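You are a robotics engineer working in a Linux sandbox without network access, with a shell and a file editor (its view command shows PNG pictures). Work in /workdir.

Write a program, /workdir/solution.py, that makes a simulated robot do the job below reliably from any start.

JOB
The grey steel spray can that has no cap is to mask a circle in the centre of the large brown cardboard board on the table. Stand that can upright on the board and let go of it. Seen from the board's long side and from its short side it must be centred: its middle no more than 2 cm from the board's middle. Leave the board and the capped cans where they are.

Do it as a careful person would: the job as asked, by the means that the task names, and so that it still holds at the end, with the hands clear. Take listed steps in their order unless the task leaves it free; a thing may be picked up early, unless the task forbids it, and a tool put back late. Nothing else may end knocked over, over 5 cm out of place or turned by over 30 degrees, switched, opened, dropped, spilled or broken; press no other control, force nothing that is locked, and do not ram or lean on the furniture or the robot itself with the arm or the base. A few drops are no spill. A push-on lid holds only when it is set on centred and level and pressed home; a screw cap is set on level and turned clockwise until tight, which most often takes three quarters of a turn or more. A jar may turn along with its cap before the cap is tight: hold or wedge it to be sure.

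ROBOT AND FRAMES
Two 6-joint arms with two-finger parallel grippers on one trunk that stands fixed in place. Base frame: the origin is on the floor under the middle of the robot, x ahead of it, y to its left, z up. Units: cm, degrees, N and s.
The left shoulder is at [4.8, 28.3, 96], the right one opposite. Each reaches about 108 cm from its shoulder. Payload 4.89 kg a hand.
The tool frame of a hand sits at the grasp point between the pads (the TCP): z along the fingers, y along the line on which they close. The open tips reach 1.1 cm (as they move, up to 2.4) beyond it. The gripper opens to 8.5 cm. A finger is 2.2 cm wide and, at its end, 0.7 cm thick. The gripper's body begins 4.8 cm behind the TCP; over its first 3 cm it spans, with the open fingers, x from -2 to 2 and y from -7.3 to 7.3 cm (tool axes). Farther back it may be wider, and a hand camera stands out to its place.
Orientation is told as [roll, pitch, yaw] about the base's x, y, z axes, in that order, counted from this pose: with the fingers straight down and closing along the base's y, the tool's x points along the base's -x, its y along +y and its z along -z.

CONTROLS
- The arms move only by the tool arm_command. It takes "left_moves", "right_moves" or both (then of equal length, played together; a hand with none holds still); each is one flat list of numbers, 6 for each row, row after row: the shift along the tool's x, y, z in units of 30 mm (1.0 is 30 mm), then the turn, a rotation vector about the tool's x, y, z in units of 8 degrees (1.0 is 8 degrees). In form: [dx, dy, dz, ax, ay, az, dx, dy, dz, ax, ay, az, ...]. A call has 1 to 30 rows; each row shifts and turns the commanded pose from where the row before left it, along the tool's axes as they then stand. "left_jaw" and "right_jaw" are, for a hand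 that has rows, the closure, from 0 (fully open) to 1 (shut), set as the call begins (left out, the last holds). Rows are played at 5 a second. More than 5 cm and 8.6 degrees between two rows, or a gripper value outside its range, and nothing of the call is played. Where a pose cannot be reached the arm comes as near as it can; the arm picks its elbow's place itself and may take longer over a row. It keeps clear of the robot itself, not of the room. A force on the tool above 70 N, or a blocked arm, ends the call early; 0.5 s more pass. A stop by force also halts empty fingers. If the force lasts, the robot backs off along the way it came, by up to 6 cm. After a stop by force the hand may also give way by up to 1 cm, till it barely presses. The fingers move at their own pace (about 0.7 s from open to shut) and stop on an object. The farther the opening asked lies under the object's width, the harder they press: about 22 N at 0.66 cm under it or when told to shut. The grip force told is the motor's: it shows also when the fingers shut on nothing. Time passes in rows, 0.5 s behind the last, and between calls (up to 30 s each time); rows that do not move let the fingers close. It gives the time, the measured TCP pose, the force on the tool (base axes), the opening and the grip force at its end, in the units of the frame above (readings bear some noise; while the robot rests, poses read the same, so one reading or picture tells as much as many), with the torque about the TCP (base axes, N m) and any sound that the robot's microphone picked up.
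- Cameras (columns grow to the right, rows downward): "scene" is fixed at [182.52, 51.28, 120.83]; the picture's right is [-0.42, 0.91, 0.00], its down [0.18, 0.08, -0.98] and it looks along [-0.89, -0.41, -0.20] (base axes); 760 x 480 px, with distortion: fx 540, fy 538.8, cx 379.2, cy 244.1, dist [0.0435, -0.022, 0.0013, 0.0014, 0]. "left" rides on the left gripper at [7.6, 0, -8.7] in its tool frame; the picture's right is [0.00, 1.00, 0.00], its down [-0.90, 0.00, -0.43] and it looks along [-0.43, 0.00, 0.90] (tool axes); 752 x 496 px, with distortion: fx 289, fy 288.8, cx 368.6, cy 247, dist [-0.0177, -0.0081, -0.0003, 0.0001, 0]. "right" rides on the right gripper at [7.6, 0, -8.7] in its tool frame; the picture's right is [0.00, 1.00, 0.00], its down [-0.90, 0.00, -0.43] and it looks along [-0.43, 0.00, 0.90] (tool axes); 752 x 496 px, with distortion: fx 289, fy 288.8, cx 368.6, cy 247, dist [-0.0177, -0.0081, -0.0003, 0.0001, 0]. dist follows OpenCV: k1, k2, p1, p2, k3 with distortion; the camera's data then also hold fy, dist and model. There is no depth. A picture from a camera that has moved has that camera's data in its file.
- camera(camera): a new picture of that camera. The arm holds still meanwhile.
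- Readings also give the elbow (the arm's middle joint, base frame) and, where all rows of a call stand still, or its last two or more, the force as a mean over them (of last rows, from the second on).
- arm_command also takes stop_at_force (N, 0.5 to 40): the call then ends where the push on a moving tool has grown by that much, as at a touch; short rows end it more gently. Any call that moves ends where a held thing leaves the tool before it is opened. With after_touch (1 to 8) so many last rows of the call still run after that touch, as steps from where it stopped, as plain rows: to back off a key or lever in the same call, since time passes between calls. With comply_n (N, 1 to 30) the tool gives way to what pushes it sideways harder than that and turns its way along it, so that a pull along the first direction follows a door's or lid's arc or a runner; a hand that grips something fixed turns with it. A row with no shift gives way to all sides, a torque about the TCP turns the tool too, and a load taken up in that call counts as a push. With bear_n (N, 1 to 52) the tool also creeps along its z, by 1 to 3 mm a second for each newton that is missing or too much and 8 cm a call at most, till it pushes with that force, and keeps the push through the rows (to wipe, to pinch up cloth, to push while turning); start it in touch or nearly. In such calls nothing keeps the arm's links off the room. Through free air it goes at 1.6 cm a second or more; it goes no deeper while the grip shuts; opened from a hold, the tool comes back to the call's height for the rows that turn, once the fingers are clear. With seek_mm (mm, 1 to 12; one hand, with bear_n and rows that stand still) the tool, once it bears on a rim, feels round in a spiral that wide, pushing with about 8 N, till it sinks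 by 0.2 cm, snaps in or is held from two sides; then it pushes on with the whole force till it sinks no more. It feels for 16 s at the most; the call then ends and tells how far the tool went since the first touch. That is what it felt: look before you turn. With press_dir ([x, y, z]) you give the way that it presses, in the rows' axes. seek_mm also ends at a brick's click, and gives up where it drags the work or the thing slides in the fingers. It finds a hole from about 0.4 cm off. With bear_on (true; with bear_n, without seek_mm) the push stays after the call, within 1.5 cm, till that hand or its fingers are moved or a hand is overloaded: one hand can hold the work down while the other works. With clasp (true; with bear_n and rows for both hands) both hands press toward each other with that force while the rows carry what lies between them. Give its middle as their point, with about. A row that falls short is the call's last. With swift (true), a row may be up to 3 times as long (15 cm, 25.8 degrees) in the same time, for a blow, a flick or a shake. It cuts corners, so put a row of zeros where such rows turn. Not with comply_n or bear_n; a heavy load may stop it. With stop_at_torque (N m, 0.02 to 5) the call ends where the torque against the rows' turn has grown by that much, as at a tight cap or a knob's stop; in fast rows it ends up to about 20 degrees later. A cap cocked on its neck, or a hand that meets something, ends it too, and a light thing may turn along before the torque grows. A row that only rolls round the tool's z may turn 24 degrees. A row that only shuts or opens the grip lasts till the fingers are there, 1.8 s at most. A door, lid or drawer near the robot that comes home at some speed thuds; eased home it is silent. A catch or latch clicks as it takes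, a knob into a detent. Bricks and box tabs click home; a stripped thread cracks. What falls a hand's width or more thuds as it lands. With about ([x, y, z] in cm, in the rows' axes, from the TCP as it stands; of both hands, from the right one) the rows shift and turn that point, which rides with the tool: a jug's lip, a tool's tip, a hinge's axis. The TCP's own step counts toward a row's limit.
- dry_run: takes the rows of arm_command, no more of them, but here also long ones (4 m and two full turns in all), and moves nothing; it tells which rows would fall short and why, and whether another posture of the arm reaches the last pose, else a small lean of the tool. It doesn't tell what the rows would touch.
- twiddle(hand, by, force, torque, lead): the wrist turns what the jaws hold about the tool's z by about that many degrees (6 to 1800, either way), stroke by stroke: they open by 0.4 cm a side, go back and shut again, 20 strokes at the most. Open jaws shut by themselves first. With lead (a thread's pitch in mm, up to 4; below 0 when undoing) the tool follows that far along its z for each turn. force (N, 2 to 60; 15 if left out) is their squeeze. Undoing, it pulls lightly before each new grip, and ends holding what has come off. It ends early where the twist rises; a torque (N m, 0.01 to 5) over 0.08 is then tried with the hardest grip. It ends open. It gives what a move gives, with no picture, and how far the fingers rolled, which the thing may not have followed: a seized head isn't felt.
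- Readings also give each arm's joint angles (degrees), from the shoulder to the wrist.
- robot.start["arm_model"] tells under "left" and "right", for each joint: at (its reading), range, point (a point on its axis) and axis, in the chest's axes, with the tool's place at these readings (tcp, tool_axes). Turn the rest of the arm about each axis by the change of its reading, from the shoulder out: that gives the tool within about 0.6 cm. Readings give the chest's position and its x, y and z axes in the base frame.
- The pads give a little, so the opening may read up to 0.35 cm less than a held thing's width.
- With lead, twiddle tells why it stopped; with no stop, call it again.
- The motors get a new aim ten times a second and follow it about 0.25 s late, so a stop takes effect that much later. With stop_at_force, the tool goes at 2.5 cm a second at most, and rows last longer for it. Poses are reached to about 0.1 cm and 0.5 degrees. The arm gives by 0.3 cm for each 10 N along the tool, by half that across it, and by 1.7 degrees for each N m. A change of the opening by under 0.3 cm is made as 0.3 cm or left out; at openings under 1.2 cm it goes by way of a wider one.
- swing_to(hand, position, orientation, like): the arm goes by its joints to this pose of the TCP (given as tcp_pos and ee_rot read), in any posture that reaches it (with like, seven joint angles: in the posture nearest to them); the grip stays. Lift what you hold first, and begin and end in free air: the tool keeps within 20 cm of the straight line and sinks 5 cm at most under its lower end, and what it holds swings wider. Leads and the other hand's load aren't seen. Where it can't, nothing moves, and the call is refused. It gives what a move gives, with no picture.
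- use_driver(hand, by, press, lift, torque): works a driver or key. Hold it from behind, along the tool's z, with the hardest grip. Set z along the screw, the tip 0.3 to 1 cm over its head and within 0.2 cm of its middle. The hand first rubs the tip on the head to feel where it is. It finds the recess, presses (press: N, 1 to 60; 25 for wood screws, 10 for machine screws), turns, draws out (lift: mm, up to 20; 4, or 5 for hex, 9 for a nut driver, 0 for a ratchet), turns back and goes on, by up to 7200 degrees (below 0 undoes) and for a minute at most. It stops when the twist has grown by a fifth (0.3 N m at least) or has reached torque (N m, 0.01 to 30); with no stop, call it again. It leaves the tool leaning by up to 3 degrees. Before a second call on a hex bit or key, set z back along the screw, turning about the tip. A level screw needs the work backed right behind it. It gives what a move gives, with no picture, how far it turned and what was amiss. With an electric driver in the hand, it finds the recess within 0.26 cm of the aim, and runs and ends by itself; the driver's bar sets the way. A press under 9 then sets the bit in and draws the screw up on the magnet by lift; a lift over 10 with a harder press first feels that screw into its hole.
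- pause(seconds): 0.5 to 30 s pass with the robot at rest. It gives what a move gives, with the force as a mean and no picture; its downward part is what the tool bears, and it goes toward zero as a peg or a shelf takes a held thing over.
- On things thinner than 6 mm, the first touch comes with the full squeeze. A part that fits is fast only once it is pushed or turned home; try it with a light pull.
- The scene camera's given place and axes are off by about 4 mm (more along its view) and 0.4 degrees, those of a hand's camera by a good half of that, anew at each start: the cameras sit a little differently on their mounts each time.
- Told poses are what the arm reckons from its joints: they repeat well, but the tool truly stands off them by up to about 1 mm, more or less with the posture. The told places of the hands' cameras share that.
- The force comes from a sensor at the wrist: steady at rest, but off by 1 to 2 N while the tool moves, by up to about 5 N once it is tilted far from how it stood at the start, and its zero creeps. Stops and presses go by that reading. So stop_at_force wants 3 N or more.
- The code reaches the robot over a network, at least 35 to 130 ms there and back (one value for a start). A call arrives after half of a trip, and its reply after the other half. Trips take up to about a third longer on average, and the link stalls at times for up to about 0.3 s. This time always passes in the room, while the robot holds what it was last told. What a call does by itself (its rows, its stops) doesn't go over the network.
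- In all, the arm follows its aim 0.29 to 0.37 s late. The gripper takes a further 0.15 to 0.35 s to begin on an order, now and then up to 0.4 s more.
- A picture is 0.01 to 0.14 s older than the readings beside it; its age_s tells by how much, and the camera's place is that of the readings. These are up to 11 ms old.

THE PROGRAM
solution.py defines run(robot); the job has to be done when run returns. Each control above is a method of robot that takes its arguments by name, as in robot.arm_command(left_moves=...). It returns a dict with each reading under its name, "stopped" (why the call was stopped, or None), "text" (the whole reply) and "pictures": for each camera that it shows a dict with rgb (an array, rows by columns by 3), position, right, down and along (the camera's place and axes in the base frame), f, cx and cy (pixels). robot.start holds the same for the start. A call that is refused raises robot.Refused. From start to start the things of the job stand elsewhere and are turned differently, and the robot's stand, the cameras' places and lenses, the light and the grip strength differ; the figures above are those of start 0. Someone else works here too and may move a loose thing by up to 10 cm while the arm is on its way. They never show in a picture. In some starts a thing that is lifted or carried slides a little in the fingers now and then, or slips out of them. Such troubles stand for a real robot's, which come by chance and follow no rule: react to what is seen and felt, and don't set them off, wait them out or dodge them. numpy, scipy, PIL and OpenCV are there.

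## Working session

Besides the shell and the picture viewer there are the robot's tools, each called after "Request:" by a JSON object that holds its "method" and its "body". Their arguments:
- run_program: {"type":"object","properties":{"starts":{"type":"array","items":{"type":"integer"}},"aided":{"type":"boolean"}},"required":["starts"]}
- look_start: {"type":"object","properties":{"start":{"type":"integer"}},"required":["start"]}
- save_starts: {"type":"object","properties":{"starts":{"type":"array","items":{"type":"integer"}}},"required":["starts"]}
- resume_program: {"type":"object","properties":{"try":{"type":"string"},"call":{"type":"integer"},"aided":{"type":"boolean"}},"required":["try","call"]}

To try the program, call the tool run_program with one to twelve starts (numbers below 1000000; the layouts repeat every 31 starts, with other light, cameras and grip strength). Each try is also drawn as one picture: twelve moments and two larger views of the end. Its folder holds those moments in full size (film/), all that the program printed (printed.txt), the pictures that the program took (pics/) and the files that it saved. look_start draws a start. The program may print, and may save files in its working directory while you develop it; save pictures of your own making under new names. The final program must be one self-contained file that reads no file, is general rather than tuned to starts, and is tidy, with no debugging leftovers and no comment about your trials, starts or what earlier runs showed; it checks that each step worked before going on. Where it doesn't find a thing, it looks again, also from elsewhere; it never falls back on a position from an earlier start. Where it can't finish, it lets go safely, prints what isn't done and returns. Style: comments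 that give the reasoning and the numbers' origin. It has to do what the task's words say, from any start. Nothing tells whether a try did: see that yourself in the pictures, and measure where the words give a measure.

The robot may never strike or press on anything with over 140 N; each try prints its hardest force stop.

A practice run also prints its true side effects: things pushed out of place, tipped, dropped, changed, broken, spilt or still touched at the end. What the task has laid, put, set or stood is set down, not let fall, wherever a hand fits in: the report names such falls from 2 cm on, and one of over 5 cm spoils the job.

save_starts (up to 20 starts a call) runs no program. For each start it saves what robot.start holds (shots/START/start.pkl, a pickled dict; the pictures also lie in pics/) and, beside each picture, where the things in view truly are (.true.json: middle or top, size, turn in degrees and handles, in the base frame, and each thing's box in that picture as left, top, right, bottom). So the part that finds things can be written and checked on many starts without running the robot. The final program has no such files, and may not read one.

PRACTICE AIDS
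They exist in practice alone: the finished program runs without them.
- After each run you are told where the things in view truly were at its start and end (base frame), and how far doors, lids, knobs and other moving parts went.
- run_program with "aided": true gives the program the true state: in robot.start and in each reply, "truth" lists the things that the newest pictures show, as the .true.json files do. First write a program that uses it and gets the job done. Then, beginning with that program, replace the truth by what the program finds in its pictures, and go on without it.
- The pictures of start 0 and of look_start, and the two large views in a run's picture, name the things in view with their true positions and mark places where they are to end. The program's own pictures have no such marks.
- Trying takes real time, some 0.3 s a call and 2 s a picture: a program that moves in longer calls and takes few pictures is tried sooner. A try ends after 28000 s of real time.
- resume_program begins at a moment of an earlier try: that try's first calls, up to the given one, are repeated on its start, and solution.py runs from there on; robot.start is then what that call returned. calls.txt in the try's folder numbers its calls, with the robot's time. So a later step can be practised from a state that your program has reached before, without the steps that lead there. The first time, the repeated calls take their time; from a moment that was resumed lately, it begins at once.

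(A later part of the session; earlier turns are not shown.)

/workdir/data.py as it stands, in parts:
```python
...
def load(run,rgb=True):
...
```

```bash
cd /workdir && cat src/vision.py
```

```text
G0=0.15

class View:
    def __init__(self, picture, on_hand):
        self.camera = picture
        self.on_hand = on_hand
        self.place = np.asarray(picture["position"], float)
        self.axes = np.array([picture["right"], picture["down"], picture["along"]], float)
        colour = np.log(picture["rgb"].astype(np.float32) + 20)
        self.light = colour.mean(axis=2)
        self.warmth = colour[..., 0] - colour[..., 2]
        self.free = np.ones(self.light.shape, np.uint8)
        self.edge_maps = {}

    def project(self, points):
        c = self.camera
        x, y, depth = np.moveaxis((points - self.place) @ self.axes.T, -1, 0)
        x, y = (np.clip(v / np.maximum(depth, 1e-3), -2, 2) for v in (x, y))
        k1, k2, p1, p2, k3 = c.get("dist", np.zeros(5))
        r2 = x * x + y * y
        radial = 1 + r2 * (k1 + r2 * (k2 + r2 * k3))
        u = c["cx"] + c["f"] * (x * radial + 2 * p1 * x * y + p2 * (r2 + 2 * x * x))
        v = c["cy"] + c.get("fy", c["f"]) * (y * radial + 2 * p2 * x * y + p1 * (r2 + 2 * y * y))
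        rows, columns = self.light.shape
        seen = (depth > 1) & (r2 < 3) & (u > 1) & (u < columns - 2) & (v > 1) & (v < rows - 2)
        if self.on_hand:
            seen &= (y < 0.62) & ~((y > 0.11) & (abs(x) > 0.31) & (abs(x) < 0.37 + 1.6 * y))
        return u, v, seen & (self.pixels(self.free, u, v) > 0)

    def blank(self, points):
        u, v, _ = self.project(points.reshape(-1, 3))
        hull = cv2.convexHull(np.column_stack([u, v]).astype(np.int32))
        cv2.fillConvexPoly(self.free, hull, 0)
        cv2.polylines(self.free, [hull], True, 0, 5)

    @staticmethod
    def pixels(image, u, v):
        rows, columns = image.shape[:2]
        return image[np.clip(v + 0.5, 0, rows - 1).astype(int), np.clip(u + 0.5, 0, columns - 1).astype(int)]

    def edges(self, blur):
        if blur not in self.edge_maps:
            gy, gx = np.gradient(cv2.GaussianBlur(np.dstack([self.light, self.warmth]), (0, 0), blur), axis=(0, 1))
            step = (gx + 1j * gy) * np.float32(2.5 * np.hypot(blur, 1))
            self.edge_maps[blur] = (step ** 2).sum(-1) / ((abs(step) ** 2).sum(-1) + G0 ** 2)
        return self.edge_maps[blur]

    def support(self, curves, slack):
        """curves: (hypotheses, ..., points, 3)"""
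        distance = np.linalg.norm(curves[len(curves) // 2].reshape(-1, 3).mean(0) - self.place)
        blur = float(np.clip(np.round(2 * slack * self.camera["f"] / distance) / 2, 1, 8))
        u, v, seen = self.project(curves)
        tangent = np.diff(u + 1j * v) + 1e-9
        seen = seen[..., 1:] & seen[..., :-1]
        edge = self.pixels(self.edges(blur), (u[..., 1:] + u[..., :-1]) / 2, (v[..., 1:] + v[..., :-1]) / 2)
        match = -(edge * np.conj(tangent) / tangent).real
        return (match * seen).mean(-1), seen.mean(-1)


Shape = namedtuple("Shape", "radius wall cone rings")
OPEN_CAN = Shape(3.4, 11.6, ((3.3, 12.05), (1.65, 13.4)), ((3.25, 12.15), (1.4, 13.75)))
CAPPED_CAN = Shape(3.28, 15.2, ((3.17, 15.5), (3.05, 19.3)), ((3.28, 15.2), (3.0, 19.5)))


def can_outline(shape, feet, eye):
    towards = (eye - feet) * [1, 1, 0]
    away = np.linalg.norm(towards, axis=1)[:, None] + 1e-6
    rise = (eye[2] - feet[:, 2])[:, None]
    towards = towards / away
    sideways = np.cross(UP, towards)
    along = np.linspace(0, 1, 9)

    def curve(radius, height, angle):
        radius, height, angle = (v[..., None] for v in np.broadcast_arrays(radius, height, angle))
        return feet[:, None] + height * UP + radius * (np.cos(angle) * towards[:, None] + np.sin(angle) * sideways[:, None])

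    limb = np.arccos(np.minimum(shape.radius / away, 1))
    sweep = 2 * along - 1
    (r0, h0), (r1, h1) = shape.cone
    cone_limb = np.arccos(np.clip((r0 - (r0 - r1) / (h1 - h0) * (rise - h0)) / away, -0.7, 1))
    (rs, hs), (rt, ht) = shape.rings
    parts = [curve(shape.radius, 0.5 + along * (shape.wall - 1), side * limb) for side in (-1, 1)]
    parts += [curve(shape.radius, FH, 0.9 * limb * sweep), curve(rs, hs, 0.9 * limb * sweep)]
    parts += [curve(r0 + along * (r1 - r0), h0 + along * (h1 - h0), side * cone_limb) for side in (-1, 1)]
    parts += [curve(rt, ht, 1.5 * sweep + back + 0 * limb) for back in (0, np.pi)]
    parts += [curve(rs, hs, side * (limb + 0.8 * along)) for side in (-1, 1)]
    return np.stack(parts, 1)


def grid(*ranges):
    return np.stack(np.meshgrid(*ranges, indexing="ij"), -1)


def climb(score, start, steps):
    """Pattern search"""
    best = np.array(start, float)
    offsets = grid(*[np.arange(-3, 4) * s for s in steps]).reshape(-1, len(steps))
    for scale in (1.0, 0.4, 0.15):
        trials = best + scale * offsets
        values = score(trials, scale * steps[0])
        best = trials[np.argmax(values)]
    return best, values.max()


def agreement(views, curves_from, slack):
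    match, seen = np.sum([[v.mean(-1) for v in view.support(curves_from(view.place), slack)] for view in views], axis=0)
    return match / np.maximum(seen, 0.6 * len(views))


class Board(namedtuple("Board", "x y yaw")):
    @property
    def middle(self):
        return np.array([self.x, self.y, TABLE_Z + BOARD_THICK])

    def offset(self, places):
        return (places - self.middle) @ heading(self.yaw + np.array([0, 90])).T

    def outside(self, places):
        beyond = abs(self.offset(places)) - BOARD_HALF
        return np.linalg.norm(np.maximum(beyond, 0), axis=-1) + np.minimum(beyond.max(-1), 0)

    def ground(self, places):
        z = TABLE_Z + BOARD_THICK * (self.outside(places) < 0)
        return places * [1, 1, 0] + z[..., None] * UP


def board_outline(boards):
    corners = np.array([[1, 1], [-1, 1], [-1, -1], [1, -1]]) * BOARD_HALF
    rim = np.linspace(corners, np.roll(corners, 1, axis=0), 25, axis=1)
    x, y, yaw = (v[:, None, None] for v in boards.T)
    middle = np.stack([x, y, 0 * x + TABLE_Z + BOARD_THICK / 2], -1)
    return middle + rim[..., :1] * heading(yaw) + rim[..., 1:] * heading(yaw + 90)


def fit_board(views, near, step=0.7):
    def score(boards, slack):
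        outline = board_outline(boards)
        return agreement(views, lambda eye: outline, slack)
    best, value = climb(score, near, (step, step, 2 * step))
    return Board(*best), value


WORK_AREA = grid(np.arange(40.0, 141), np.arange(-80.0, 81), [TABLE_Z])[:, :, 0]


def find_board(views):
    brown, count = 0, 0
    for view in views:
        u, v, seen = view.project(WORK_AREA)
        warmth = view.pixels(view.warmth, u, v)
        brown = brown + seen * np.clip((warmth - np.median(warmth[seen])) / 0.3, 0, 1)
        count = count + seen
    brown = (brown / np.maximum(count, 1)).astype(np.float32)
    patch = grid(np.arange(-36.0, 37), np.arange(-36.0, 37), [0.0])[:, :, 0]
    best = (-np.inf, None)
    for yaw in range(0, 180, 3):
        outside = Board(0, 0, yaw).outside(patch)
        kernel = (outside < 0) - 1.0 * ((outside > 0) & (outside < 4))
        fit = cv2.filter2D(brown, -1, kernel, borderType=cv2.BORDER_CONSTANT)
        cell = np.unravel_index(np.argmax(fit), fit.shape)
        best = max(best, (fit[cell], (*WORK_AREA[cell][:2], yaw)))
    return fit_board(views, best[1])


def fit_can(view, shape, near, step=0.25):
    def score(places, slack):
        feet = np.column_stack([places, np.full(len(places), near[2])])
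        return view.support(can_outline(shape, feet, view.place), slack)[0].mean(-1)
    best, value = climb(score, near[:2], (step, step))
    foot = np.array([*best, near[2]])
    seen = view.support(can_outline(shape, foot[None], view.place), 0)[1].mean()
    return foot, value, seen


Can = namedtuple("Can", "score shape foot fits")


def fit_can_in_all(views, shape, near):
    fits = [fit_can(view, shape, near) for view in views]
    feet, match, seen = map(np.array, zip(*fits))
    weight = np.maximum(match, 0.01) ** 2 / np.linalg.norm([view.place - near for view in views], axis=1) ** 2
    return Can(match.sum() / max(seen.sum(), 0.6 * len(views)), shape, weight @ feet / weight.sum(), feet)


def find_cans(views, board, area, N=5):
    feet = board.ground(area).reshape(-1, 3)
    guesses = []
    for shape in (OPEN_CAN, CAPPED_CAN):
        fit = agreement(views, lambda eye: can_outline(shape, feet, eye), 0.5)
        for _ in range(8):
            near = feet[np.argmax(fit)]
            fit[np.linalg.norm(feet - near, axis=1) < 3] = -1
            guesses.append((shape, near))
    cans = []
    while guesses and len(cans) < N:
        can = max((fit_can_in_all(views, *guess) for guess in guesses), key=lambda can: can.score)
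        cans.append(can)
        for view, foot in zip(views, can.fits):
            view.blank(can_outline(can.shape, foot[None], view.place))
        guesses = [guess for guess in guesses if np.linalg.norm(guess[1] - can.foot) > 6]
    return cans


def label_patch(view, feet, leans):
    """..."""
    towards = unit((view.place - feet[len(feet) // 2]) * [1, 1, 0])
    sideways = np.cross(UP, towards)
    height, angle = np.moveaxis(grid(np.arange(-0.3, 12.4, 0.15), np.linspace(-0.8, 0.8, 13)), -1, 0)
    front = CAN_RADIUS * np.cos(angle) + leans[:, None, None] * (height - GRIP_HEIGHT)
    points = (feet[:, None, None] + front[..., None] * towards
              + (CAN_RADIUS * np.sin(angle))[..., None] * sideways
              + (height - leans[:, None, None] * CAN_RADIUS * np.cos(angle))[..., None] * UP)
    u, v, seen = view.project(points)
    steps = np.gradient(cv2.GaussianBlur(view.light, (0, 0), S1), axis=0) * 2.5 * S1
    return view.pixels(np.tanh(steps / TT), u, v) * seen, seen


S1, S2, TT = 2.5, 10, 0.1


def slide_in_hand(before, foot_before, now, foot_now):
    reference, known = label_patch(before, foot_before[None], np.zeros(1))
    drop, shift, lean = grid(np.arange(-0.4, 4.5, 0.1), np.arange(-0.6, 0.61, 0.2), np.arange(-0.06, 0.07, 0.03)).reshape(-1, 3).T
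    feet = foot_now - drop[:, None] * UP + shift[:, None] * unit((foot_now - now.place) * [1, 1, 0])
    patches, seen = label_patch(now, feet, lean)
    total = lambda v: (v * seen * known).sum((1, 2))
    match = total(patches * reference) / np.sqrt(total(patches ** 2) * total(reference ** 2) + 1e-9)
    best = np.argmax(match)
    return drop[best], match[best]


def mount_error(picture, tcp, axes, opening):
    view = View(picture, on_hand=False)
    half = opening / 2
    corners = np.array([(1.1, half + PT, PB), (1.1, half + PT, PZ), (1.1, half, PZ), (-1.1, half, PZ), (-1.1, half, PB)])
    pad = np.linspace(corners[:-1], corners[1:], 12, axis=1)
    outline = tcp + np.concatenate([pad, pad * [1, -1, 1]]) @ axes.T
    error, score = climb(lambda errors, slack: view.support(outline - (errors @ view.axes)[:, None, None], slack / 2)[0].mean(-1),
                         np.zeros(3), (0.2, 0.2, 0.2))
    return error, score
PT,PB,PZ=0.7,-2.0,0.95
FH=0.2
```

```bash
cd /workdir && cat tmp/lib.py data.py rep.py mont.py; echo ------; cat tmp/t4.py; echo -----; cat tmp/t10.py; echo ----; cat tmp/t8.py; ls runs/007_start10 runs/007_start10/pics | head -60; cat runs/007_start10/dbg.txt | head -60
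```

```text
import sys,glob,time; sys.path.insert(0,'/workdir')
from collections import namedtuple
exec(open('/workdir/src/head.py').read()+open('/workdir/src/vision.py').read())
from data import load
def truth(e,L):
    c=e['T']['webbing spray can']; b=e['T']['cardboard backing board']; T=L[-1]['T']
    bl=np.array([*T['cap0']['centre'][:2],86]) if 'cap0' in T else np.array([*T['cap1']['centre'][:2],86])-[13.5,-3.5,0]
    return np.array([*c['centre'][:2],c['foot_top_z'][0]]),b,[bl,bl+[13.5,-3.5,0]]
GRIP_HEIGHT=9.0
import json,glob,cv2,numpy as np,os
def load(run,rgb=True):
    log=json.load(open(run+'/log.json'))
    fs=[f for f in sorted(glob.glob(run+'/pics/*.png')) if not os.path.basename(f).startswith('000_')]
    for e,f in zip(log,fs):
        assert e['cam'] in f
        c=json.load(open(f[:-4]+'.json')); c={k:np.array(v) if isinstance(v,list) else v for k,v in c.items()}
        if rgb: c['rgb']=cv2.imread(f)[...,::-1].copy()
        e['pic']=c; e['file']=f
    return log
import sys,glob,re,json,numpy as np
for d in sorted(glob.glob(f'runs/{sys.argv[1]}*'),key=lambda s:int(s.split('start')[1])):
    o=[]
    for l in open(d+'/dbg.txt'):
        if l.startswith('LEG'): o.append(l.split()[3]+('!' if 'stopped' in l else ''))
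        elif l.startswith('plan'): o.append('|'+l.split()[2][0])
        elif l.startswith('setback'): o.append(l.strip())
    L=json.load(open(d+'/log.json')); P={}
    for e in L:
        for k,t in e['T'].items():
            if 'centre' in t and k[:4] in('webb','card','cap0','cap1'):
                if k in P and np.linalg.norm(np.subtract(t['centre'],P[k])[:2])>.5 and not(k[:4]=='webb' and e['stage'][:3]=='leg'): o.append(f"[{k[:4]} moved {np.round(np.subtract(t['centre'],P[k]),1)} by {e['stage']}]")
                P[k]=t['centre']
    print(d[5:],' '.join(o))
import sys,cv2,numpy as np
def mont(files,out,cols=3,scale=0.66,labels=None):
    ims=[]
    for k,f in enumerate(files):
        im=cv2.imread(f) if isinstance(f,str) else f
        im=cv2.resize(im,(int(760*scale),int(496*scale)),interpolation=cv2.INTER_AREA)
        cv2.putText(im,labels[k] if labels else str(k),(5,18),0,0.6,(0,255,255),2)
        ims.append(im)
    while len(ims)%cols: ims.append(np.zeros_like(ims[0]))
    cv2.imwrite(out,np.vstack([np.hstack(ims[i:i+cols]) for i in range(0,len(ims),cols)]))
if __name__=='__main__':
    cam=sys.argv[1]; a=int(sys.argv[2]); b=int(sys.argv[3])
    mont([f'shots/{i}/pics/000_{cam}.png' for i in range(a,b)],sys.argv[4],cols=4,scale=0.62,labels=[str(i) for i in range(a,b)])
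------
from lib import *
import lib
np.set_printoptions(precision=2,suppress=True,linewidth=150)
pat=sys.argv[1]; n=int(sys.argv[2]); exec(sys.argv[3] if len(sys.argv)>3 else '',vars(lib))
R=[]
for r in sorted(glob.glob(pat)):
    L=load(r); I=[i for i,e in enumerate(L) if e['stage']=='survey' and e['cam']=='left']
    for i in (I[0],I[-1]):
            t=time.time()
            V=[View(x['pic'],x['cam']!='scene') for x in L[i:i+n]]; can,b,caps=truth(L[i+2],L)
            B,s=find_board(V[:2]); cans=find_cans(V,B,WORK_AREA)
            o=[]; row=[0,9,0,9,0,9,0,0]
            for c in cans[:5]:
                cap=c.shape is CAPPED_CAN
                d=[np.linalg.norm((c.foot-x)[:2]) for x in (caps if cap else [can])]; k=np.argmin(d); d=d[k]
                o.append('%s%.2f%s'%('C' if cap else 'O',c.score,'(%.1f)'%d if d<3 else 'x'))
                if d<3: j=2*(k+1 if cap else 0); row[j:j+2]=c.score,d
                else: row[6+cap]=max(row[6+cap],c.score)
            R.append(row)
            if min(row[0],row[2],row[4])-max(row[6:])<.15 or row[1]>1: print(r[5:],*o,'%.1fs'%(time.time()-t))
R=np.array(R); print('open,err,black,err,white,err,ghostO,ghostC'); print(R.min(0),R.mean(0),R.max(0),sep='\n')
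-----
from t8 import *
from collections import defaultdict
S=defaultdict(list); SL=defaultdict(list)
for r in sorted(glob.glob('runs/00[567]*')):
    L=load(r); s=pickle.load(open('shots/%s/start.pkl'%r.split('start')[1],'rb')); C={h:cal(s,h)[0] for h in HANDS}; n=0
    for e in L:
        if not e['stage'].endswith(e['cam']): continue
        h=e['cam']; st=e['stage'][:-len(h)]; can,b,caps=truth(e,L); B=Board(*b['centre'][:2],b['yaw'])
        tcp=np.array(e['now'][h+'_tcp_pos']); yaw=e['now'][h+'_ee_rot'][2]; F=heading(yaw+np.array([0,90]))
        v=View(e['pic'],True); v.place=v.place+C[h]@v.axes
        if sys.argv[1]=='a':
          if st in('lookout','pre'):
            for lib.FH in(0.0,0.25):
              v.free[:]=1
              area=can+np.random.uniform(-.5,.5,3)*[1,1,0]+grid(np.arange(-12.,13),np.arange(-12.,13),[0])
              cs=find_cans([v],B,area,2); o=[c for c in cs if c.shape is OPEN_CAN]
              if not o: print('none',r,st,[(c.score,c.foot-can) for c in cs]); continue
              S[st,lib.FH].append([o[0].score,o[1].score if len(o)>1 else 0,*F@(o[0].foot-can)])
          continue
        if st=='gripped': ref=(v,can,F@(can-tcp),(can-tcp)[2],e['T']['webbing spray can']['centre'][2]-tcp[2])
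        if st in('leg','held'):
            t=ref[4]-(e['T']['webbing spray can']['centre'][2]-tcp[2]); n+=1
            if t<.15 and n%3: continue
            for lib.S1,lib.TT in[(2.5,.15),(4,.1),(4,.25),(6,.15)]:
                d,m=slide_in_hand(ref[0],ref[1],v,tcp+ref[2]@F+ref[3]*UP)
                SL[lib.S1,lib.TT].append([t,d,m])
for k,a in S.items(): a=np.array(a); print(k,len(a),'score,other,along,lateral',a.min(0),a.mean(0),a.max(0),a.std(0)[2:])
for key,a in SL.items():
    a=np.array(a); k=a[:,0]<1; print(key,'err',abs(a[k,0]-a[k,1]).max(),'match',a[k,2].min(),a[k,2].mean()); print(a[~k].T)
----
from lib import *
import lib,pickle
np.set_printoptions(precision=2,suppress=True,linewidth=150)
FD=np.diag([-1.,1,-1])
def cal(s,h):
    return mount_error(s['pictures'][h],np.array(s[h+'_tcp_pos']),Rotation.from_euler('xyz',s[h+'_ee_rot'],degrees=True).as_matrix()@FD,s[h+'_gripper_width'])
if __name__=='__main__':
  S=[pickle.load(open(f'shots/{i}/start.pkl','rb')) for i in range(40)]
  for lib.PT in(0.7,0.8):
    A=np.array([[*e,v] for s in S for h in HANDS for e,v in [cal(s,h)]]); print(lib.PT,A.mean(0),A.std(0),A.min(0),A.max(0))
  lib.PT=.7
  for r in sorted(glob.glob('runs/007*')):
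    L=load(r); e=[e for e in L if e['stage'].startswith('pre')][0]; h=e['cam']; can,b,caps=truth(e,L); v=View(e['pic'],True)
    F=heading(e['now'][h+'_ee_rot'][2]+np.array([0,90])); f=fit_can(v,OPEN_CAN,can,.3); err,sc=cal(S[int(r.split('start')[1])],h)
    v.place=v.place+err@v.axes; g=fit_can(v,OPEN_CAN,can,.3); print(r,err,'%.2f'%sc,F@(f[0]-can),'%.2f'%(f[1]/f[2]),F@(g[0]-can),'%.2f'%(g[1]/g[2]))
runs/007_start10:
calls.txt
dbg.txt
film
film.png
log.json
pics
printed.txt
solution.py

runs/007_start10/pics:
000_left.json
000_left.png
000_right.json
000_right.png
000_scene.json
000_scene.png
003_left.json
003_left.png
004_right.json
004_right.png
005_scene.json
005_scene.png
007_right.json
007_right.png
008_left.json
008_left.png
010_right.json
010_right.png
013_right.json
013_right.png
015_right.json
015_right.png
018_right.json
018_right.png
020_right.json
020_right.png
022_right.json
022_right.png
024_right.json
024_right.png
027_right.json
027_right.png
029_right.json
029_right.png
031_right.json
031_right.png
034_right.json
034_right.png
036_right.json
036_right.png
037_left.json
037_left.png
038_scene.json
038_scene.png
043_right.json
043_right.png
047_left.json
047_left.png
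048_right.json
move left 1.5 [ 51.2  22.8 125.    0.    0. ] err [ 0.02  0.   -0.04] F [-0.1, -0.2, -0.1] w 8.53 0.1 None None
move right 1.5 [ 62.5 -28.6 125.    0.    0. ] err [ 0.04  0.05 -0.03] F [-0.3, -0.1, -0.2] w 8.53 0.1 None None
move left 3.2 [ 60.  24. 140.  18. -12.] err [-0.03  0.    0.08] F [0.6, -0.5, -0.4] w 8.53 0.0 None None
move right 3.2 [ 62. -26. 136.  22.   8.] err [-0.04 -0.03  0.04] F [0.1, -0.5, -0.1] w 8.53 0.1 None None
LOOK survey 3.2 [103.3, -21.5, 92.9] 0 [77.4, 14.1, 86.2] [[88.5, -40.0, 103.4]]
plan 5.983333333333333 right (55, 0.6, np.float64(-20.840284974796567)) (55, 0.6, np.float64(29.680395136712743))
move right 6.1 [ 89.3 -22.5 116.   25.    4.2] err [-0.01 -0.02  0.01] F [0.5, -0.5, 0.9] w 8.53 0.1 None None
move left 6.1 [ 58.  56. 134.  22. -35.] err [ 0.12  0.   -0.12] F [0.7, -0.7, 0.0] w 8.53 0.0 None None
LOOK lookoutright 6.1 [103.3, -21.5, 92.9] 0 [77.4, 14.1, 86.2] [[88.5, -40.0, 103.4], [102.0, -43.5, 103.4]]
move right 8.3 [ 97.1 -19.2 105.   55.  -20.8] err [ 0.06  0.01 -0.03] F [0.4, -1.2, 1.8] w 8.53 0.0 None None
LOOK preright 8.3 [103.3, -21.5, 92.9] 0 [77.4, 14.1, 86.2] [[88.5, -40.0, 103.4], [102.0, -43.5, 103.4]]
move right 10.7 [102.7 -21.3  95.   55.  -20.8] err [-0.02 -0.05  0.04] F [-0.3, -1.4, 1.6] w 8.53 0.2 None None
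LOOK graspright 10.7 [103.3, -21.5, 92.9] 0 [77.4, 14.1, 86.2] [[88.5, -40.0, 103.4], [102.0, -43.5, 103.4]]
jaw 0.4 6.83 25.1 [0.0, -1.2, 2.3] None
LOOK grippedright 12.9 [103.3, -21.6, 92.9] 0 [77.4, 14.1, 86.2] [[88.5, -40.0, 103.4], [102.0, -43.5, 103.4]]
move right 14.2 [102.7 -21.3  98.5  55.  -20.8] err [ 0.02  0.03 -0.07] F [0.1, -1.6, -1.6] w 6.83 25.3 None None
LOOK legright 14.2 [103.3, -21.5, 96.3] 0 [77.4, 14.1, 86.2] [[88.5, -40.0, 103.4], [102.0, -43.5, 103.4]]
LEG 14.2 drop -0.0 0 [0.1, -1.6, -1.6] 6.83 25.3 None
move right 16.0 [ 98.6 -15.7  98.5  55.  -13.2] err [-0.03  0.    0.07] F [0.8, -1.8, -1.4] w 6.83 24.7 None None
LOOK legright 16.0 [99.1, -15.8, 96.4] 1 [77.4, 14.1, 86.2] [[88.5, -40.0, 103.4], [102.0, -43.5, 103.4]]
LEG 16.0 drop 0.0 1 [0.8, -1.8, -1.4] 6.83 24.7 None
move right 17.5 [ 95.6 -11.6  98.5  55.   -7.6] err [ 0.05 -0.04  0.02] F [1.1, -1.4, -0.8] w 6.83 25.0 None None
LOOK legright 17.5 [96.2, -11.7, 96.4] 0 [77.4, 14.1, 86.2] [[88.5, -40.0, 103.4], [102.0, -43.5, 103.4]]
LEG 17.5 drop -0.0 0 [1.1, -1.4, -0.8] 6.83 25.0 None
move right 18.7 [ 94.4 -10.   98.5  55.   -5.4] err [-0.03 -0.01  0.  ] F [0.8, -1.4, -1.2] w 6.83 25.0 None None
LOOK legright 18.7 [94.9, -10.1, 96.4] 0 [77.4, 14.1, 86.2] [[88.5, -40.0, 103.4], [102.0, -43.5, 103.4]]
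LEG 18.7 drop -0.0 0 [0.8, -1.4, -1.2] 6.83 25.0 None
move right 19.9 [93.2 -8.4 98.5 55.  -3.1] err [ 0.07 -0.05  0.  ] F [1.6, -1.4, -1.1] w 6.83 24.8 None None
LOOK legright 19.9 [93.8, -8.5, 96.3] 0 [77.4, 14.1, 86.2] [[88.5, -40.0, 103.4], [102.0, -43.5, 103.4]]
LEG 19.9 drop 0.1 0 [1.6, -1.4, -1.1] 6.83 24.8 None
move right 21.6 [89.  -2.8 98.5 55.   5. ] err [-0.08  0.05 -0.01] F [1.5, -1.2, -1.3] w 6.83 24.6 None None
LOOK legright 21.6 [89.6, -2.7, 96.3] 0 [77.4, 14.1, 86.2] [[88.5, -40.0, 103.4], [102.0, -43.5, 103.4]]
LEG 21.6 drop 0.0 0 [1.5, -1.2, -1.3] 6.83 24.6 None
move right 23.4 [84.9  2.9 98.5 55.  13.3] err [-0.05 -0.02 -0.08] F [1.5, -1.3, -1.5] w 6.83 24.9 None None
LOOK legright 23.4 [85.4, 3.0, 96.3] 0 [77.4, 14.1, 86.2] [[88.5, -40.0, 103.4], [102.0, -43.5, 103.4]]
LEG 23.4 drop -0.0 0 [1.5, -1.3, -1.5] 6.83 24.9 None
move right 25.1 [80.7  8.5 98.5 55.  21.7] err [ 0.06 -0.01  0.06] F [2.1, -0.5, -1.8] w 6.83 24.9 None None
LOOK legright 25.1 [81.3, 8.7, 96.4] 1 [77.4, 14.1, 86.2] [[88.5, -40.0, 103.4], [102.0, -43.5, 103.4]]
LEG 25.1 drop 0.0 1 [2.1, -0.5, -1.8] 6.83 24.9 None
move right 26.9 [76.9 13.8 98.5 55.  29.7] err [ 0.   -0.02 -0.02] F [2.9, -0.5, -2.2] w 6.83 25.3 None None
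LOOK legright 26.9 [77.4, 14.0, 96.3] 1 [77.4, 14.1, 86.2] [[88.5, -40.0, 103.4], [102.0, -43.5, 103.4]]
LEG 26.9 drop 0.0 1 [2.9, -0.5, -2.2] 6.83 25.3 None
LOOK heldright 26.9 [77.4, 14.0, 96.3] 1 [77.4, 14.1, 86.2] [[88.5, -40.0, 103.4], [102.0, -43.5, 103.4]]
move right 32.3 [76.9 13.8 94.  55.  29.7] err [0.1  0.04 1.46] F [1.8, -0.6, -0.8] w 6.83 25.2 stopped in row 23 (right hand): the force on the tool changed by as much as was asked; the commanded pose now lies on the row's line, as far along as the tool got None
time: 32.3
left_tcp_pos: [58.16, 55.99, 133.85]
left_ee_rot: [0.0, -22.3, -34.9]
left_force: [1.4, -1.8, -0.2]
left_ft_torque: [0.26, 0.16, 0.06]
left_gripper_width: 8.53
left_grasp_force: 0.1
left_joint angles: [-39.4, 1.7, 0.0, 63.1, 71.1, 68.6, -73.1]
left_elbow: [7.4, 42.29, 138.49]
right_tcp_pos: [76.98, 13.84, 95.46]
right_ee_rot: [-0.3, -54.9, 30.0]
right_force: [1.8, -0.6, -0.8]
right_ft_torque: [-0.08, 0.33, 0.2]
right_gripper_width: 6.83
right_grasp_force: 25.2
right_joint angles: [29.7, 48.7, 0.0, 77.0, 180.6, 90.1, -0.2]
```

View /workdir/start0/pics/000_scene.png

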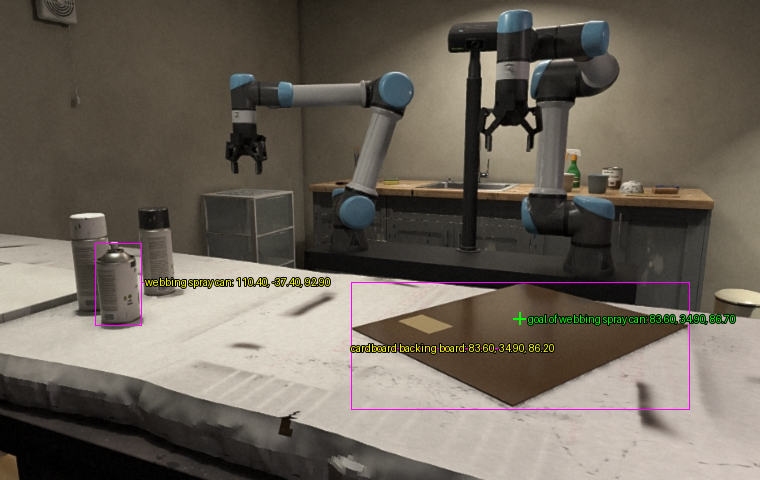

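```bash
mkdir -p /workdir/final && cd /workdir/final && cat > a_head.py <<'EOF'
"""Stand the spray can that has no cap in the middle of the cardboard board.

The work goes in rounds. A round looks over the table and ends the job if the can stands
centred. Otherwise one hand takes the can by its wall, carries it over and sets it down by
touch. Whatever goes amiss (a thing has been moved, the can slides in the fingers) ends the
round with the can let go and the hand raised, and the next round goes on from what it sees.

Lengths are in cm, angles in degrees and places in the base frame. A can's "foot" is the middle
of its base. A hand's "pose" is (x, y, z, tilt, yaw): the fingers close along a level line and
are tilted up from straight down, towards the heading yaw.
"""
import itertools
from collections import namedtuple

import cv2
import numpy as np
from scipy.spatial.transform import Rotation

UP = np.array([0.0, 0.0, 1.0])
HANDS = ("left", "right")

# Measured sizes of the table and the things. Their places all come from the pictures.
TABLE_Z = 86.0
BOARD_HALF = np.array([25.3, 18.5])
BOARD_THICK = 0.4
CAN_RADIUS = 3.45
CAPPED_RADIUS, CAPPED_TOP = 3.3, 19.5


class Setback(Exception):
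    """A step did not work out; the job goes on from a fresh look."""


def unit(v):
    return v / np.linalg.norm(v, axis=-1, keepdims=True)


def heading(degrees):
    """The level unit vector(s) at this yaw."""
    a = np.radians(degrees)
    return np.stack([np.cos(a), np.sin(a), 0 * a], -1)


def grid(*ranges):
    return np.stack(np.meshgrid(*ranges, indexing="ij"), -1)


EOF
cat > b_vision.py <<'EOF'
# ---------------------------------------------------------------------------------------------
# Seeing. There is no depth, and light and colour cast vary, so things are found by shape: the
# outline that a thing would have at some place is compared with the edges in the pictures.
# ---------------------------------------------------------------------------------------------

class View:
    """One picture with its camera. mount is a hand camera's error of place, in its own axes."""

    def __init__(self, picture, mount=None):
        self.camera = picture
        self.on_hand = mount is not None
        self.axes = np.array([picture["right"], picture["down"], picture["along"]], float)
        self.place = np.asarray(picture["position"], float) + (mount @ self.axes if self.on_hand else 0)
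        # In logarithms a step is the same in bright and dim light; the 20 calms grain in the dark.
        colour = np.log(picture["rgb"].astype(np.float32) + 20)
        self.light = colour.mean(axis=2)
        self.warmth = colour[..., 0] - colour[..., 2]
        self.free = np.ones(self.light.shape, np.uint8)
        self.edge_maps = {}

    def project(self, points):
        """Column and row of each point (OpenCV's lens model), and whether it is in sight."""
        c = self.camera
        x, y, depth = np.moveaxis((points - self.place) @ self.axes.T, -1, 0)
        x, y = (np.clip(v / np.maximum(depth, 1e-3), -2, 2) for v in (x, y))
        k1, k2, p1, p2, k3 = c.get("dist", np.zeros(5))
        r2 = x * x + y * y
        radial = 1 + r2 * (k1 + r2 * (k2 + r2 * k3))
        u = c["cx"] + c["f"] * (x * radial + 2 * p1 * x * y + p2 * (r2 + 2 * x * x))
        v = c["cy"] + c.get("fy", c["f"]) * (y * radial + 2 * p2 * x * y + p1 * (r2 + 2 * y * y))
        rows, columns = self.light.shape
        seen = (depth > 1) & (r2 < 3) & (u > 1) & (u < columns - 2) & (v > 1) & (v < rows - 2)
        if self.on_hand:
            # The gripper's body fills the bottom of the picture, and each finger a wedge above it.
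            seen &= (y < 0.62) & ~((y > 0.11) & (abs(x) > 0.31) & (abs(x) < 0.37 + 1.6 * y))
        return u, v, seen & (self.pixels(self.free, u, v) > 0)

    def blank(self, points):
        """Take the part of the picture that a found thing covers out of the further search."""
        u, v, _ = self.project(points.reshape(-1, 3))
        hull = cv2.convexHull(np.column_stack([u, v]).astype(np.int32))
        cv2.fillConvexPoly(self.free, hull, 0)
        cv2.polylines(self.free, [hull], True, 0, 5)

    @staticmethod
    def pixels(image, u, v):
        rows, columns = image.shape
        return image[np.clip(v + 0.5, 0, rows - 1).astype(int), np.clip(u + 0.5, 0, columns - 1).astype(int)]

    def edges(self, blur):
        """Edges as complex numbers with twice the gradient's angle, so that it is all one which
        side is darker. Their size levels off at 1 for steps of well over 15 %."""
        if blur not in self.edge_maps:
            smooth = cv2.GaussianBlur(np.dstack([self.light, self.warmth]), (0, 0), blur)
            gy, gx = np.gradient(smooth, axis=(0, 1))
            # A blurred step's slope is its height over 2.5 (the root of 2 pi) times the blur.
            step = (gx + 1j * gy) * np.float32(2.5 * np.hypot(blur, 1))
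            self.edge_maps[blur] = (step ** 2).sum(-1) / ((abs(step) ** 2).sum(-1) + 0.15 ** 2)
        return self.edge_maps[blur]

    def support(self, outlines, slack):
        """For each outline (curves x points x 3): how well edges run along it within about slack
        cm, from 0 for clutter to 1 for a full match, and which share of it is in sight."""
        distance = np.linalg.norm(outlines[len(outlines) // 2].mean((0, 1)) - self.place)
        blur = float(np.clip(np.round(2 * slack * self.camera["f"] / distance) / 2, 1, 8))
        u, v, seen = self.project(outlines)
        tangent = np.diff(u + 1j * v) + 1e-9
        seen = seen[..., 1:] & seen[..., :-1]
        edge = self.pixels(self.edges(blur), (u[..., 1:] + u[..., :-1]) / 2, (v[..., 1:] + v[..., :-1]) / 2)
        match = -(edge * np.conj(tangent) / tangent).real
        return (match * seen).mean((1, 2)), seen.mean((1, 2))


def pooled(supports):
    """One score from several views' supports; a thing under 60 % in sight loses in proportion."""
    match, seen = np.mean(supports, axis=0)
    return match / np.maximum(seen, 0.6)


def climb(score, start, steps):
    """The best values near start and their score, from three ever finer grids."""
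    best = np.array(start, float)
    offsets = grid(*[np.arange(-3, 4) * step for step in steps]).reshape(-1, len(steps))
    for scale in (1.0, 0.4, 0.15):
        trials = best + scale * offsets
        values = score(trials, scale * steps[0])
        best = trials[np.argmax(values)]
    return best, values.max()


def mount_error(picture, tcp, axes, opening):
    """How far a hand's camera sits off its told place, judged by where it sees the open fingers."""
    view = View(picture)
    inner, outer = opening / 2, opening / 2 + 0.7   # a finger's end is 0.7 thick and 2.2 wide
    corners = np.array([(1.1, outer, -2), (1.1, outer, 0.95), (1.1, inner, 0.95), (-1.1, inner, 0.95), (-1.1, inner, -2)])
    finger = np.linspace(corners[:-1], corners[1:], 12, axis=1)
    outline = tcp + np.concatenate([finger, finger * [1, -1, 1]]) @ axes.T

    def score(errors, slack):
        return view.support(outline - (errors @ view.axes)[:, None, None], slack / 2)[0]

    error, match = climb(score, np.zeros(3), (0.2, 0.2, 0.2))
    return error if match > 0.5 else np.zeros(3)


# The table's plane, in 1 cm cells, as far as either arm reaches.
WORK_AREA = grid(np.arange(40.0, 141), np.arange(-80.0, 81), [TABLE_Z])[:, :, 0]


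class Board(namedtuple("Board", "x y yaw")):
    @property
    def middle(self):
        return np.array([self.x, self.y, TABLE_Z + BOARD_THICK])

    def offset(self, places):
        """Distances from the middle, along the long and the short side."""
        return abs((places - self.middle) @ heading(self.yaw + np.array([0, 90])).T)

    def outside(self, places):
        """Distance from the edge, below zero on the board."""
        beyond = self.offset(places) - BOARD_HALF
        return np.linalg.norm(np.maximum(beyond, 0), axis=-1) + np.minimum(beyond.max(-1), 0)

    def ground(self, places):
        """The points of the board or the table that lie under these places."""
        z = TABLE_Z + BOARD_THICK * (self.outside(places) < 0)
        return places * [1, 1, 0] + z[..., None] * UP


def board_outlines(boards):
    corners = np.array([[1, 1], [-1, 1], [-1, -1], [1, -1]]) * BOARD_HALF
    rim = np.linspace(corners, np.roll(corners, 1, axis=0), 25, axis=1)
    x, y, yaw = (v[:, None, None] for v in boards.T)
    middle = np.stack([x, y, 0 * x + TABLE_Z + BOARD_THICK / 2], -1)
    return middle + rim[..., :1] * heading(yaw) + rim[..., 1:] * heading(yaw + 90)


def find_board(views):
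    """The board, or None: the brownest rectangle of its size, then fitted to its four edges."""
    brown, count = 0, 0
    for view in views:
        u, v, seen = view.project(WORK_AREA)
        warmth = view.pixels(view.warmth, u, v)
        # The bare table gives the median; a red-to-blue ratio a third above it is fully brown.
        brown = brown + seen * np.clip((warmth - np.median(warmth[seen])) / 0.3, 0, 1)
        count = count + seen
    brown = (brown / np.maximum(count, 1)).astype(np.float32)
    cells = grid(np.arange(-36.0, 37), np.arange(-36.0, 37), [0.0])[:, :, 0]
    guesses = []
    for yaw in range(0, 180, 3):
        outside = Board(0, 0, yaw).outside(cells)
        brown_with_bare_border = (outside < 0) - 1.0 * ((outside > 0) & (outside < 4))
        fit = cv2.filter2D(brown, -1, brown_with_bare_border, borderType=cv2.BORDER_CONSTANT)
        cell = np.unravel_index(np.argmax(fit), fit.shape)
        guesses.append((fit[cell], *WORK_AREA[cell][:2], yaw))

    def score(boards, slack):
        outlines = board_outlines(boards)
        return pooled([view.support(outlines, slack) for view in views])

    best, match = climb(score, max(guesses)[1:], (0.7, 0.7, 1.4))
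    return Board(*best) if match > 0.55 else None   # two of the four edges alone would give 0.5


# A can's measured profile: the radius and height of its wall, then (radius, height) of the two
# ends of its dome or cap, and of the rings at its shoulder and its top.
Shape = namedtuple("Shape", "radius wall cone rings")
OPEN_CAN = Shape(3.4, 11.6, ((3.3, 12.05), (1.65, 13.4)), ((3.25, 12.15), (1.4, 13.75)))
CAPPED_CAN = Shape(3.28, 15.2, ((3.17, 15.5), (3.05, 19.3)), ((3.28, 15.2), (3.0, 19.5)))
Can = namedtuple("Can", "score shape foot fits")


def can_outlines(shape, feet, eye):
    """The ten curves that an upright can shows from eye, for each of these feet."""
    towards = (eye - feet) * [1, 1, 0]
    away = np.linalg.norm(towards, axis=1)[:, None] + 1e-6
    rise = (eye[2] - feet[:, 2])[:, None]
    towards = towards / away
    sideways = np.cross(UP, towards)
    along, sweep = np.linspace(0, 1, 9), np.linspace(-1, 1, 9)

    def curve(radius, height, angle):
        radius, height, angle = (v[..., None] for v in np.broadcast_arrays(radius, height, angle))
        outward = np.cos(angle) * towards[:, None] + np.sin(angle) * sideways[:, None]
        return feet[:, None] + height * UP + radius * outward

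    (r0, h0), (r1, h1) = shape.cone
    shoulder, top = shape.rings
    # The limbs lie at the angles round the can at which the line of sight grazes it.
    limb = np.arccos(np.minimum(shape.radius / away, 1))
    cone_limb = np.arccos(np.clip((r0 - (r0 - r1) / (h1 - h0) * (rise - h0)) / away, -0.7, 1))
    curves = [curve(shape.radius, 0.2, 0.9 * limb * sweep), curve(*shoulder, 0.9 * limb * sweep)]
    curves += [curve(*top, np.full_like(limb, half) + 1.5 * sweep) for half in (0, np.pi)]
    for side in (-1, 1):
        curves += [curve(shape.radius, 0.5 + along * (shape.wall - 1), side * limb),
                   curve(r0 + along * (r1 - r0), h0 + along * (h1 - h0), side * cone_limb),
                   curve(*shoulder, side * (limb + 0.8 * along))]
    return np.stack(curves, 1)


def fit_can(views, shape, near):
    """Fit a can near this foot, in each view by itself, as each camera has an error of its own."""
    fits, supports = [], []
    for view in views:
        def support(places, slack):
            feet = np.column_stack([places, np.full(len(places), near[2])])
            return view.support(can_outlines(shape, feet, view.place), slack)

        best, _ = climb(lambda places, slack: support(places, slack)[0], near[:2], (0.25, 0.25))
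        fits.append([*best, near[2]])
        supports.append(np.ravel(support(best[None], 0)))
    # A fit's error grows with the camera's distance and falls with the strength of the match.
    distances = np.linalg.norm([view.place - near for view in views], axis=1)
    weights = (np.maximum(np.array(supports)[:, 0], 0.01) / distances) ** 2
    return Can(pooled(supports), shape, np.average(fits, axis=0, weights=weights), np.array(fits))


def find_cans(views, board, area):
    """The upright cans in this area, the clearest first. Each can found is blanked out, so that
    its edges cannot count for a second can, or for one of the other shape."""
    feet = board.ground(area).reshape(-1, 3)
    guesses = []
    for shape in (OPEN_CAN, CAPPED_CAN):
        scores = pooled([view.support(can_outlines(shape, feet, view.place), 0.5) for view in views])
        for _ in range(8):
            near = feet[np.argmax(scores)]
            scores[np.linalg.norm(feet - near, axis=1) < 3] = -1
            guesses.append((shape, near))
    cans = []
    while guesses:
        can = max((fit_can(views, *guess) for guess in guesses), key=lambda can: can.score)
        if can.score < 0.3:   # less than three of the ten curves: clutter
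            break
        cans.append(can)
        for view, foot in zip(views, can.fits):
            view.blank(can_outlines(can.shape, foot[None], view.place))
        guesses = [guess for guess in guesses if np.linalg.norm(guess[1] - can.foot) > 6]
    for view in views:
        view.free[:] = 1
    return cans


def feet_of(cans, shape, least_score):
    return [can.foot for can in cans if can.shape is shape and can.score >= least_score]


def wall_pattern(view, feet, leans):
    """The level edges (print, seams, rims) on the side of a held can that faces the camera, for
    each of these feet and leans (radians, about the grip), and which of them are in sight."""
    towards = unit((view.place - feet[len(feet) // 2]) * [1, 1, 0])
    height, angle = np.moveaxis(grid(np.arange(-0.3, 12.4, 0.15), np.linspace(-0.8, 0.8, 13)), -1, 0)
    front, side, leans = CAN_RADIUS * np.cos(angle), CAN_RADIUS * np.sin(angle), leans[:, None, None]
    offsets = np.broadcast_arrays(front + leans * (height - GRIP_HEIGHT), side, height - leans * front)
    u, v, seen = view.project(feet[:, None, None] + np.stack(offsets, -1) @ [towards, np.cross(UP, towards), UP])
    # A blur of 4 px is 0.15 cm on the can; steps of over 10 % count alike, so glare does not rule.
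    steps = np.gradient(cv2.GaussianBlur(view.light, (0, 0), 4), axis=0) * 2.5 * 4
    return view.pixels(np.tanh(steps / 0.1), u, v) * seen, seen


def slide_in_hand(before, foot_before, now, foot_now):
    """How far the can hangs under foot_now, where a firm grip would have it; None if its wall
    no longer looks as before. It may also have shifted or swung a little between the pads."""
    reference, known = wall_pattern(before, foot_before[None], np.zeros(1))
    slides, shifts, leans = grid(np.arange(-0.4, 4.5, 0.1), np.linspace(-0.6, 0.6, 7),
                                 np.linspace(-0.06, 0.06, 5)).reshape(-1, 3).T
    feet = foot_now - slides[:, None] * UP + shifts[:, None] * unit((foot_now - now.place) * [1, 1, 0])
    patterns, seen = wall_pattern(now, feet, leans)
    both, own, other = ((v * seen * known).sum((1, 2)) for v in (patterns * reference, patterns ** 2, reference ** 2))
    correlation = both / np.sqrt(own * other + 1e-9)
    return slides[np.argmax(correlation)] if correlation.max() > 0.4 else None


EOF
cat > c_plan.py <<'EOF'
# ---------------------------------------------------------------------------------------------
# Planning. The arms do not keep clear of the room by themselves, so each way is checked
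# against the capped cans, with a model of the hand and the forearm.
# ---------------------------------------------------------------------------------------------

FINGERS_DOWN = np.diag([-1.0, 1.0, -1.0])
# The can is taken from the side, so that nothing comes near its nozzle. The pads lie above its
# centre of mass (about 7), so it hangs upright, and 3 under the end of its wall.
GRIP_HEIGHT = 9.0
# A grip is (tilt, short). From a tilt of 55 on, the gripper's body (4.8 behind the TCP) clears
# the can's shoulder; the TCP stays a little short of the can's axis to widen that gap.
GRIPS = tuple(itertools.product((55, 60, 65), (0.7, 1.0)))
# High enough to clear the board's edge after a slide, and so low that a can that slips out
# lands on its base.
CARRY_LIFT = 3.5
# The open fingers wait this far above the grip: 3.5 over the nozzle's top (15.5).
HOVER = 10.0
# Balls (x, y, z, radius in tool axes) that cover the wrist, the camera and the open gripper.
HAND_BALLS = np.array(
    [(0, 0, z, 4.0) for z in range(-27, -10, 2)]
    + [(7.6, 0, -9.7, 3.3), (4.5, 0, -11, 2.5)]
    + [(0, side * y, z, r) for side in (-1, 1) for y, z, r in
       [(4.3, 0.3, 1.1), (4.5, -1.5, 1.4), (5.0, -3.5, 1.9), (5.2, -5.5, 2.3), (5.2, -7.2, 2.3), (3.5, -9, 2.5)]])
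LINK_RADIUS = 4.0
# Places within easy reach of both arms, where one can put the can down for the other.
RELAY_SPOTS = grid([80.0, 92.0], [-16.0, -8.0, 0.0, 8.0], [TABLE_Z]).reshape(-1, 3)

Reach = namedtuple("Reach", "value short hover grip")
Transfer = namedtuple("Transfer", "value arm goal pick way")


def best_of(plans):
    """The plan of the highest value, or None if none is possible."""
    return max((plan for plan in plans if plan and plan.value > -np.inf), key=lambda plan: plan.value, default=None)


def tool_axes(poses):
    poses = np.asarray(poses, float)
    angles = np.stack([0 * poses[..., 3], -poses[..., 3], poses[..., 4]], -1)
    return Rotation.from_euler("xyz", angles, degrees=True).as_matrix() @ FINGERS_DOWN


def holding(foot, tilt, short, yaw):
    """The pose of a hand that holds a can with this foot."""
    return np.array([*(foot + GRIP_HEIGHT * UP - short * heading(yaw)), tilt, yaw])


def sampled(waypoints, per_leg):
    return np.vstack([np.linspace(a, b, per_leg) for a, b in zip(waypoints, waypoints[1:])])


def run_lengths(way):
    return np.concatenate([[0], np.cumsum(np.linalg.norm(np.diff(way[:, :3], axis=0), axis=1))])


class Arm:
    """One arm's geometry, from the robot's own model, and the plans that rest on it."""

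    def __init__(self, start, hand):
        model = start["arm_model"][hand]
        point, axis = np.array(model["point"]), np.array(model["axis"])
        across = axis[1]
        self.hand = hand
        self.base = point[0] + start["chest position"]
        self.upper, self.fore = (np.linalg.norm(np.cross(point[j] - point[i], across)) for i, j in [(1, 3), (3, 4)])
        self.offset = (point[5] - point[0]) @ across
        self.plane = (point[4] - point[0]) @ across
        self.wrist = abs((point[6] - point[5]) @ axis[5])
        self.tool = abs((model["tcp"] - point[5]) @ axis[6])

    def bearing(self, places):
        """The yaw of the arm's plane when its last joint is over these places."""
        dx, dy, _ = (places - self.base).T
        return np.degrees(np.arctan2(dy, dx) - np.arcsin(self.offset / np.hypot(dx, dy)))

    def margins(self, poses, capped):
        """The least reach to spare, and the least gap to a capped can, over these poses."""
        axes = tool_axes(poses)
        tcp, fingers = poses[:, :3], axes[:, :, 2]
        wrist3 = tcp - self.tool * fingers
        yaw = self.bearing(wrist3)
        ahead, across = heading(yaw), heading(yaw + 90)
        link = unit(np.cross(fingers, across))
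        wrist2 = wrist3 - self.wrist * link
        wrist1 = wrist2 - (self.offset - self.plane) * across
        out, rise = np.sum((wrist1 - self.base) * ahead, 1), wrist1[:, 2] - self.base[2]
        span = np.hypot(out, rise)
        bend = np.arccos(np.clip((span ** 2 + self.upper ** 2 - self.fore ** 2) / (2 * span * self.upper), -1, 1))
        slope = (np.arctan2(rise, out) + bend)[:, None]
        elbow = self.base + self.plane * across + self.upper * (np.cos(slope) * ahead + np.sin(slope) * UP)
        links = np.concatenate([np.linspace(elbow, wrist1, 16, axis=1),
                                np.linspace(wrist1 - 2 * np.sign(self.offset) * across, wrist2, 8, axis=1),
                                np.linspace(wrist2 - link, wrist3 + link, 7, axis=1)], axis=1)
        balls = np.concatenate([tcp[:, None] + HAND_BALLS[:, :3] @ axes.transpose(0, 2, 1), links], axis=1)
        radii = np.concatenate([HAND_BALLS[:, 3], np.full(links.shape[1], LINK_RADIUS)])
        gap = np.inf
        for foot in capped:
            aside = np.linalg.norm(balls[..., :2] - foot[:2], axis=-1) - CAPPED_RADIUS
            above = balls[..., 2] - foot[2] - CAPPED_TOP
            away = np.where((aside > 0) & (above > 0), np.hypot(aside, above), np.maximum(aside, above))
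            gap = min(gap, np.min(away - radii))
        return self.upper + self.fore - span.max(), gap

    def rating(self, poses, capped):
        """A way's worth, in cm of clearance: more than 5, or than 4 of reach, gains nothing, and
        0.5 is about the error of the places and of the arm's model."""
        spare, gap = self.margins(poses, capped)
        return min(spare, 4.0) / 2 + min(gap, 5.0) if min(spare, gap) > 0.5 else -np.inf

    def lookout(self, foot):
        """A pose well above all cans (and 88 out at most) whose camera looks straight at this one."""
        yaw = self.bearing(foot)
        back = max(14.0, np.linalg.norm((foot - self.base)[:2]) - 88.0)
        return np.array([*(foot - back * heading(yaw) + 30.0 * UP), 25.0, yaw])

    def plan_reach(self, foot, capped, grips):
        """The best way from the lookout to a grip at this foot. Other things being equal, the
        hand comes in line with the arm, from behind, and takes the can deep."""
        plans = []
        for (tilt, short), turn, back in itertools.product(grips, range(-40, 41, 5), (6.0, 2.0)):
            yaw = self.bearing(foot) + turn
            hover = holding(foot + HOVER * UP - back * heading(yaw), tilt, short, yaw)
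            grip = holding(foot, tilt, short, yaw)
            cost = abs(turn) / 60 + (tilt - 55) / 40 + (6 - back) / 10 + short
            value = self.rating(sampled([self.lookout(foot), hover, grip], 8), capped) - cost
            plans.append(Reach(value, short, hover, grip))
        return best_of(plans)

    def plan_carry(self, foot, goal, pick, place, capped):
        """The best level way for the held can: straight, or with one bend round the capped cans."""
        plans = []
        turns = [pick.grip[4] - self.bearing(foot), place.grip[4] - self.bearing(goal)]
        for bend in [(goal - foot) / 2] + [d * heading(a) for d in (12, 20) for a in range(0, 360, 30)]:
            feet = sampled([foot, foot + bend, goal], 12)
            feet[:, 2] = foot[2] + CARRY_LIFT
            run = run_lengths(feet)
            yaws = self.bearing(feet) + np.interp(run, [0, run[-1]], turns)
            way = np.array([holding(f, pick.grip[3], pick.short, yaw) for f, yaw in zip(feet, yaws)])
            nearest = min((np.linalg.norm((feet - other)[:, :2], axis=1).min() for other in capped), default=np.inf)
            gap = min(nearest - CAN_RADIUS - CAPPED_RADIUS, 5.0)
            if gap > 0.5:
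                plans.append(Transfer(self.rating(way, capped) + gap - run[-1] / 20, self, goal, pick, way))
        return best_of(plans)

    def plan_transfer(self, foot, goal, capped):
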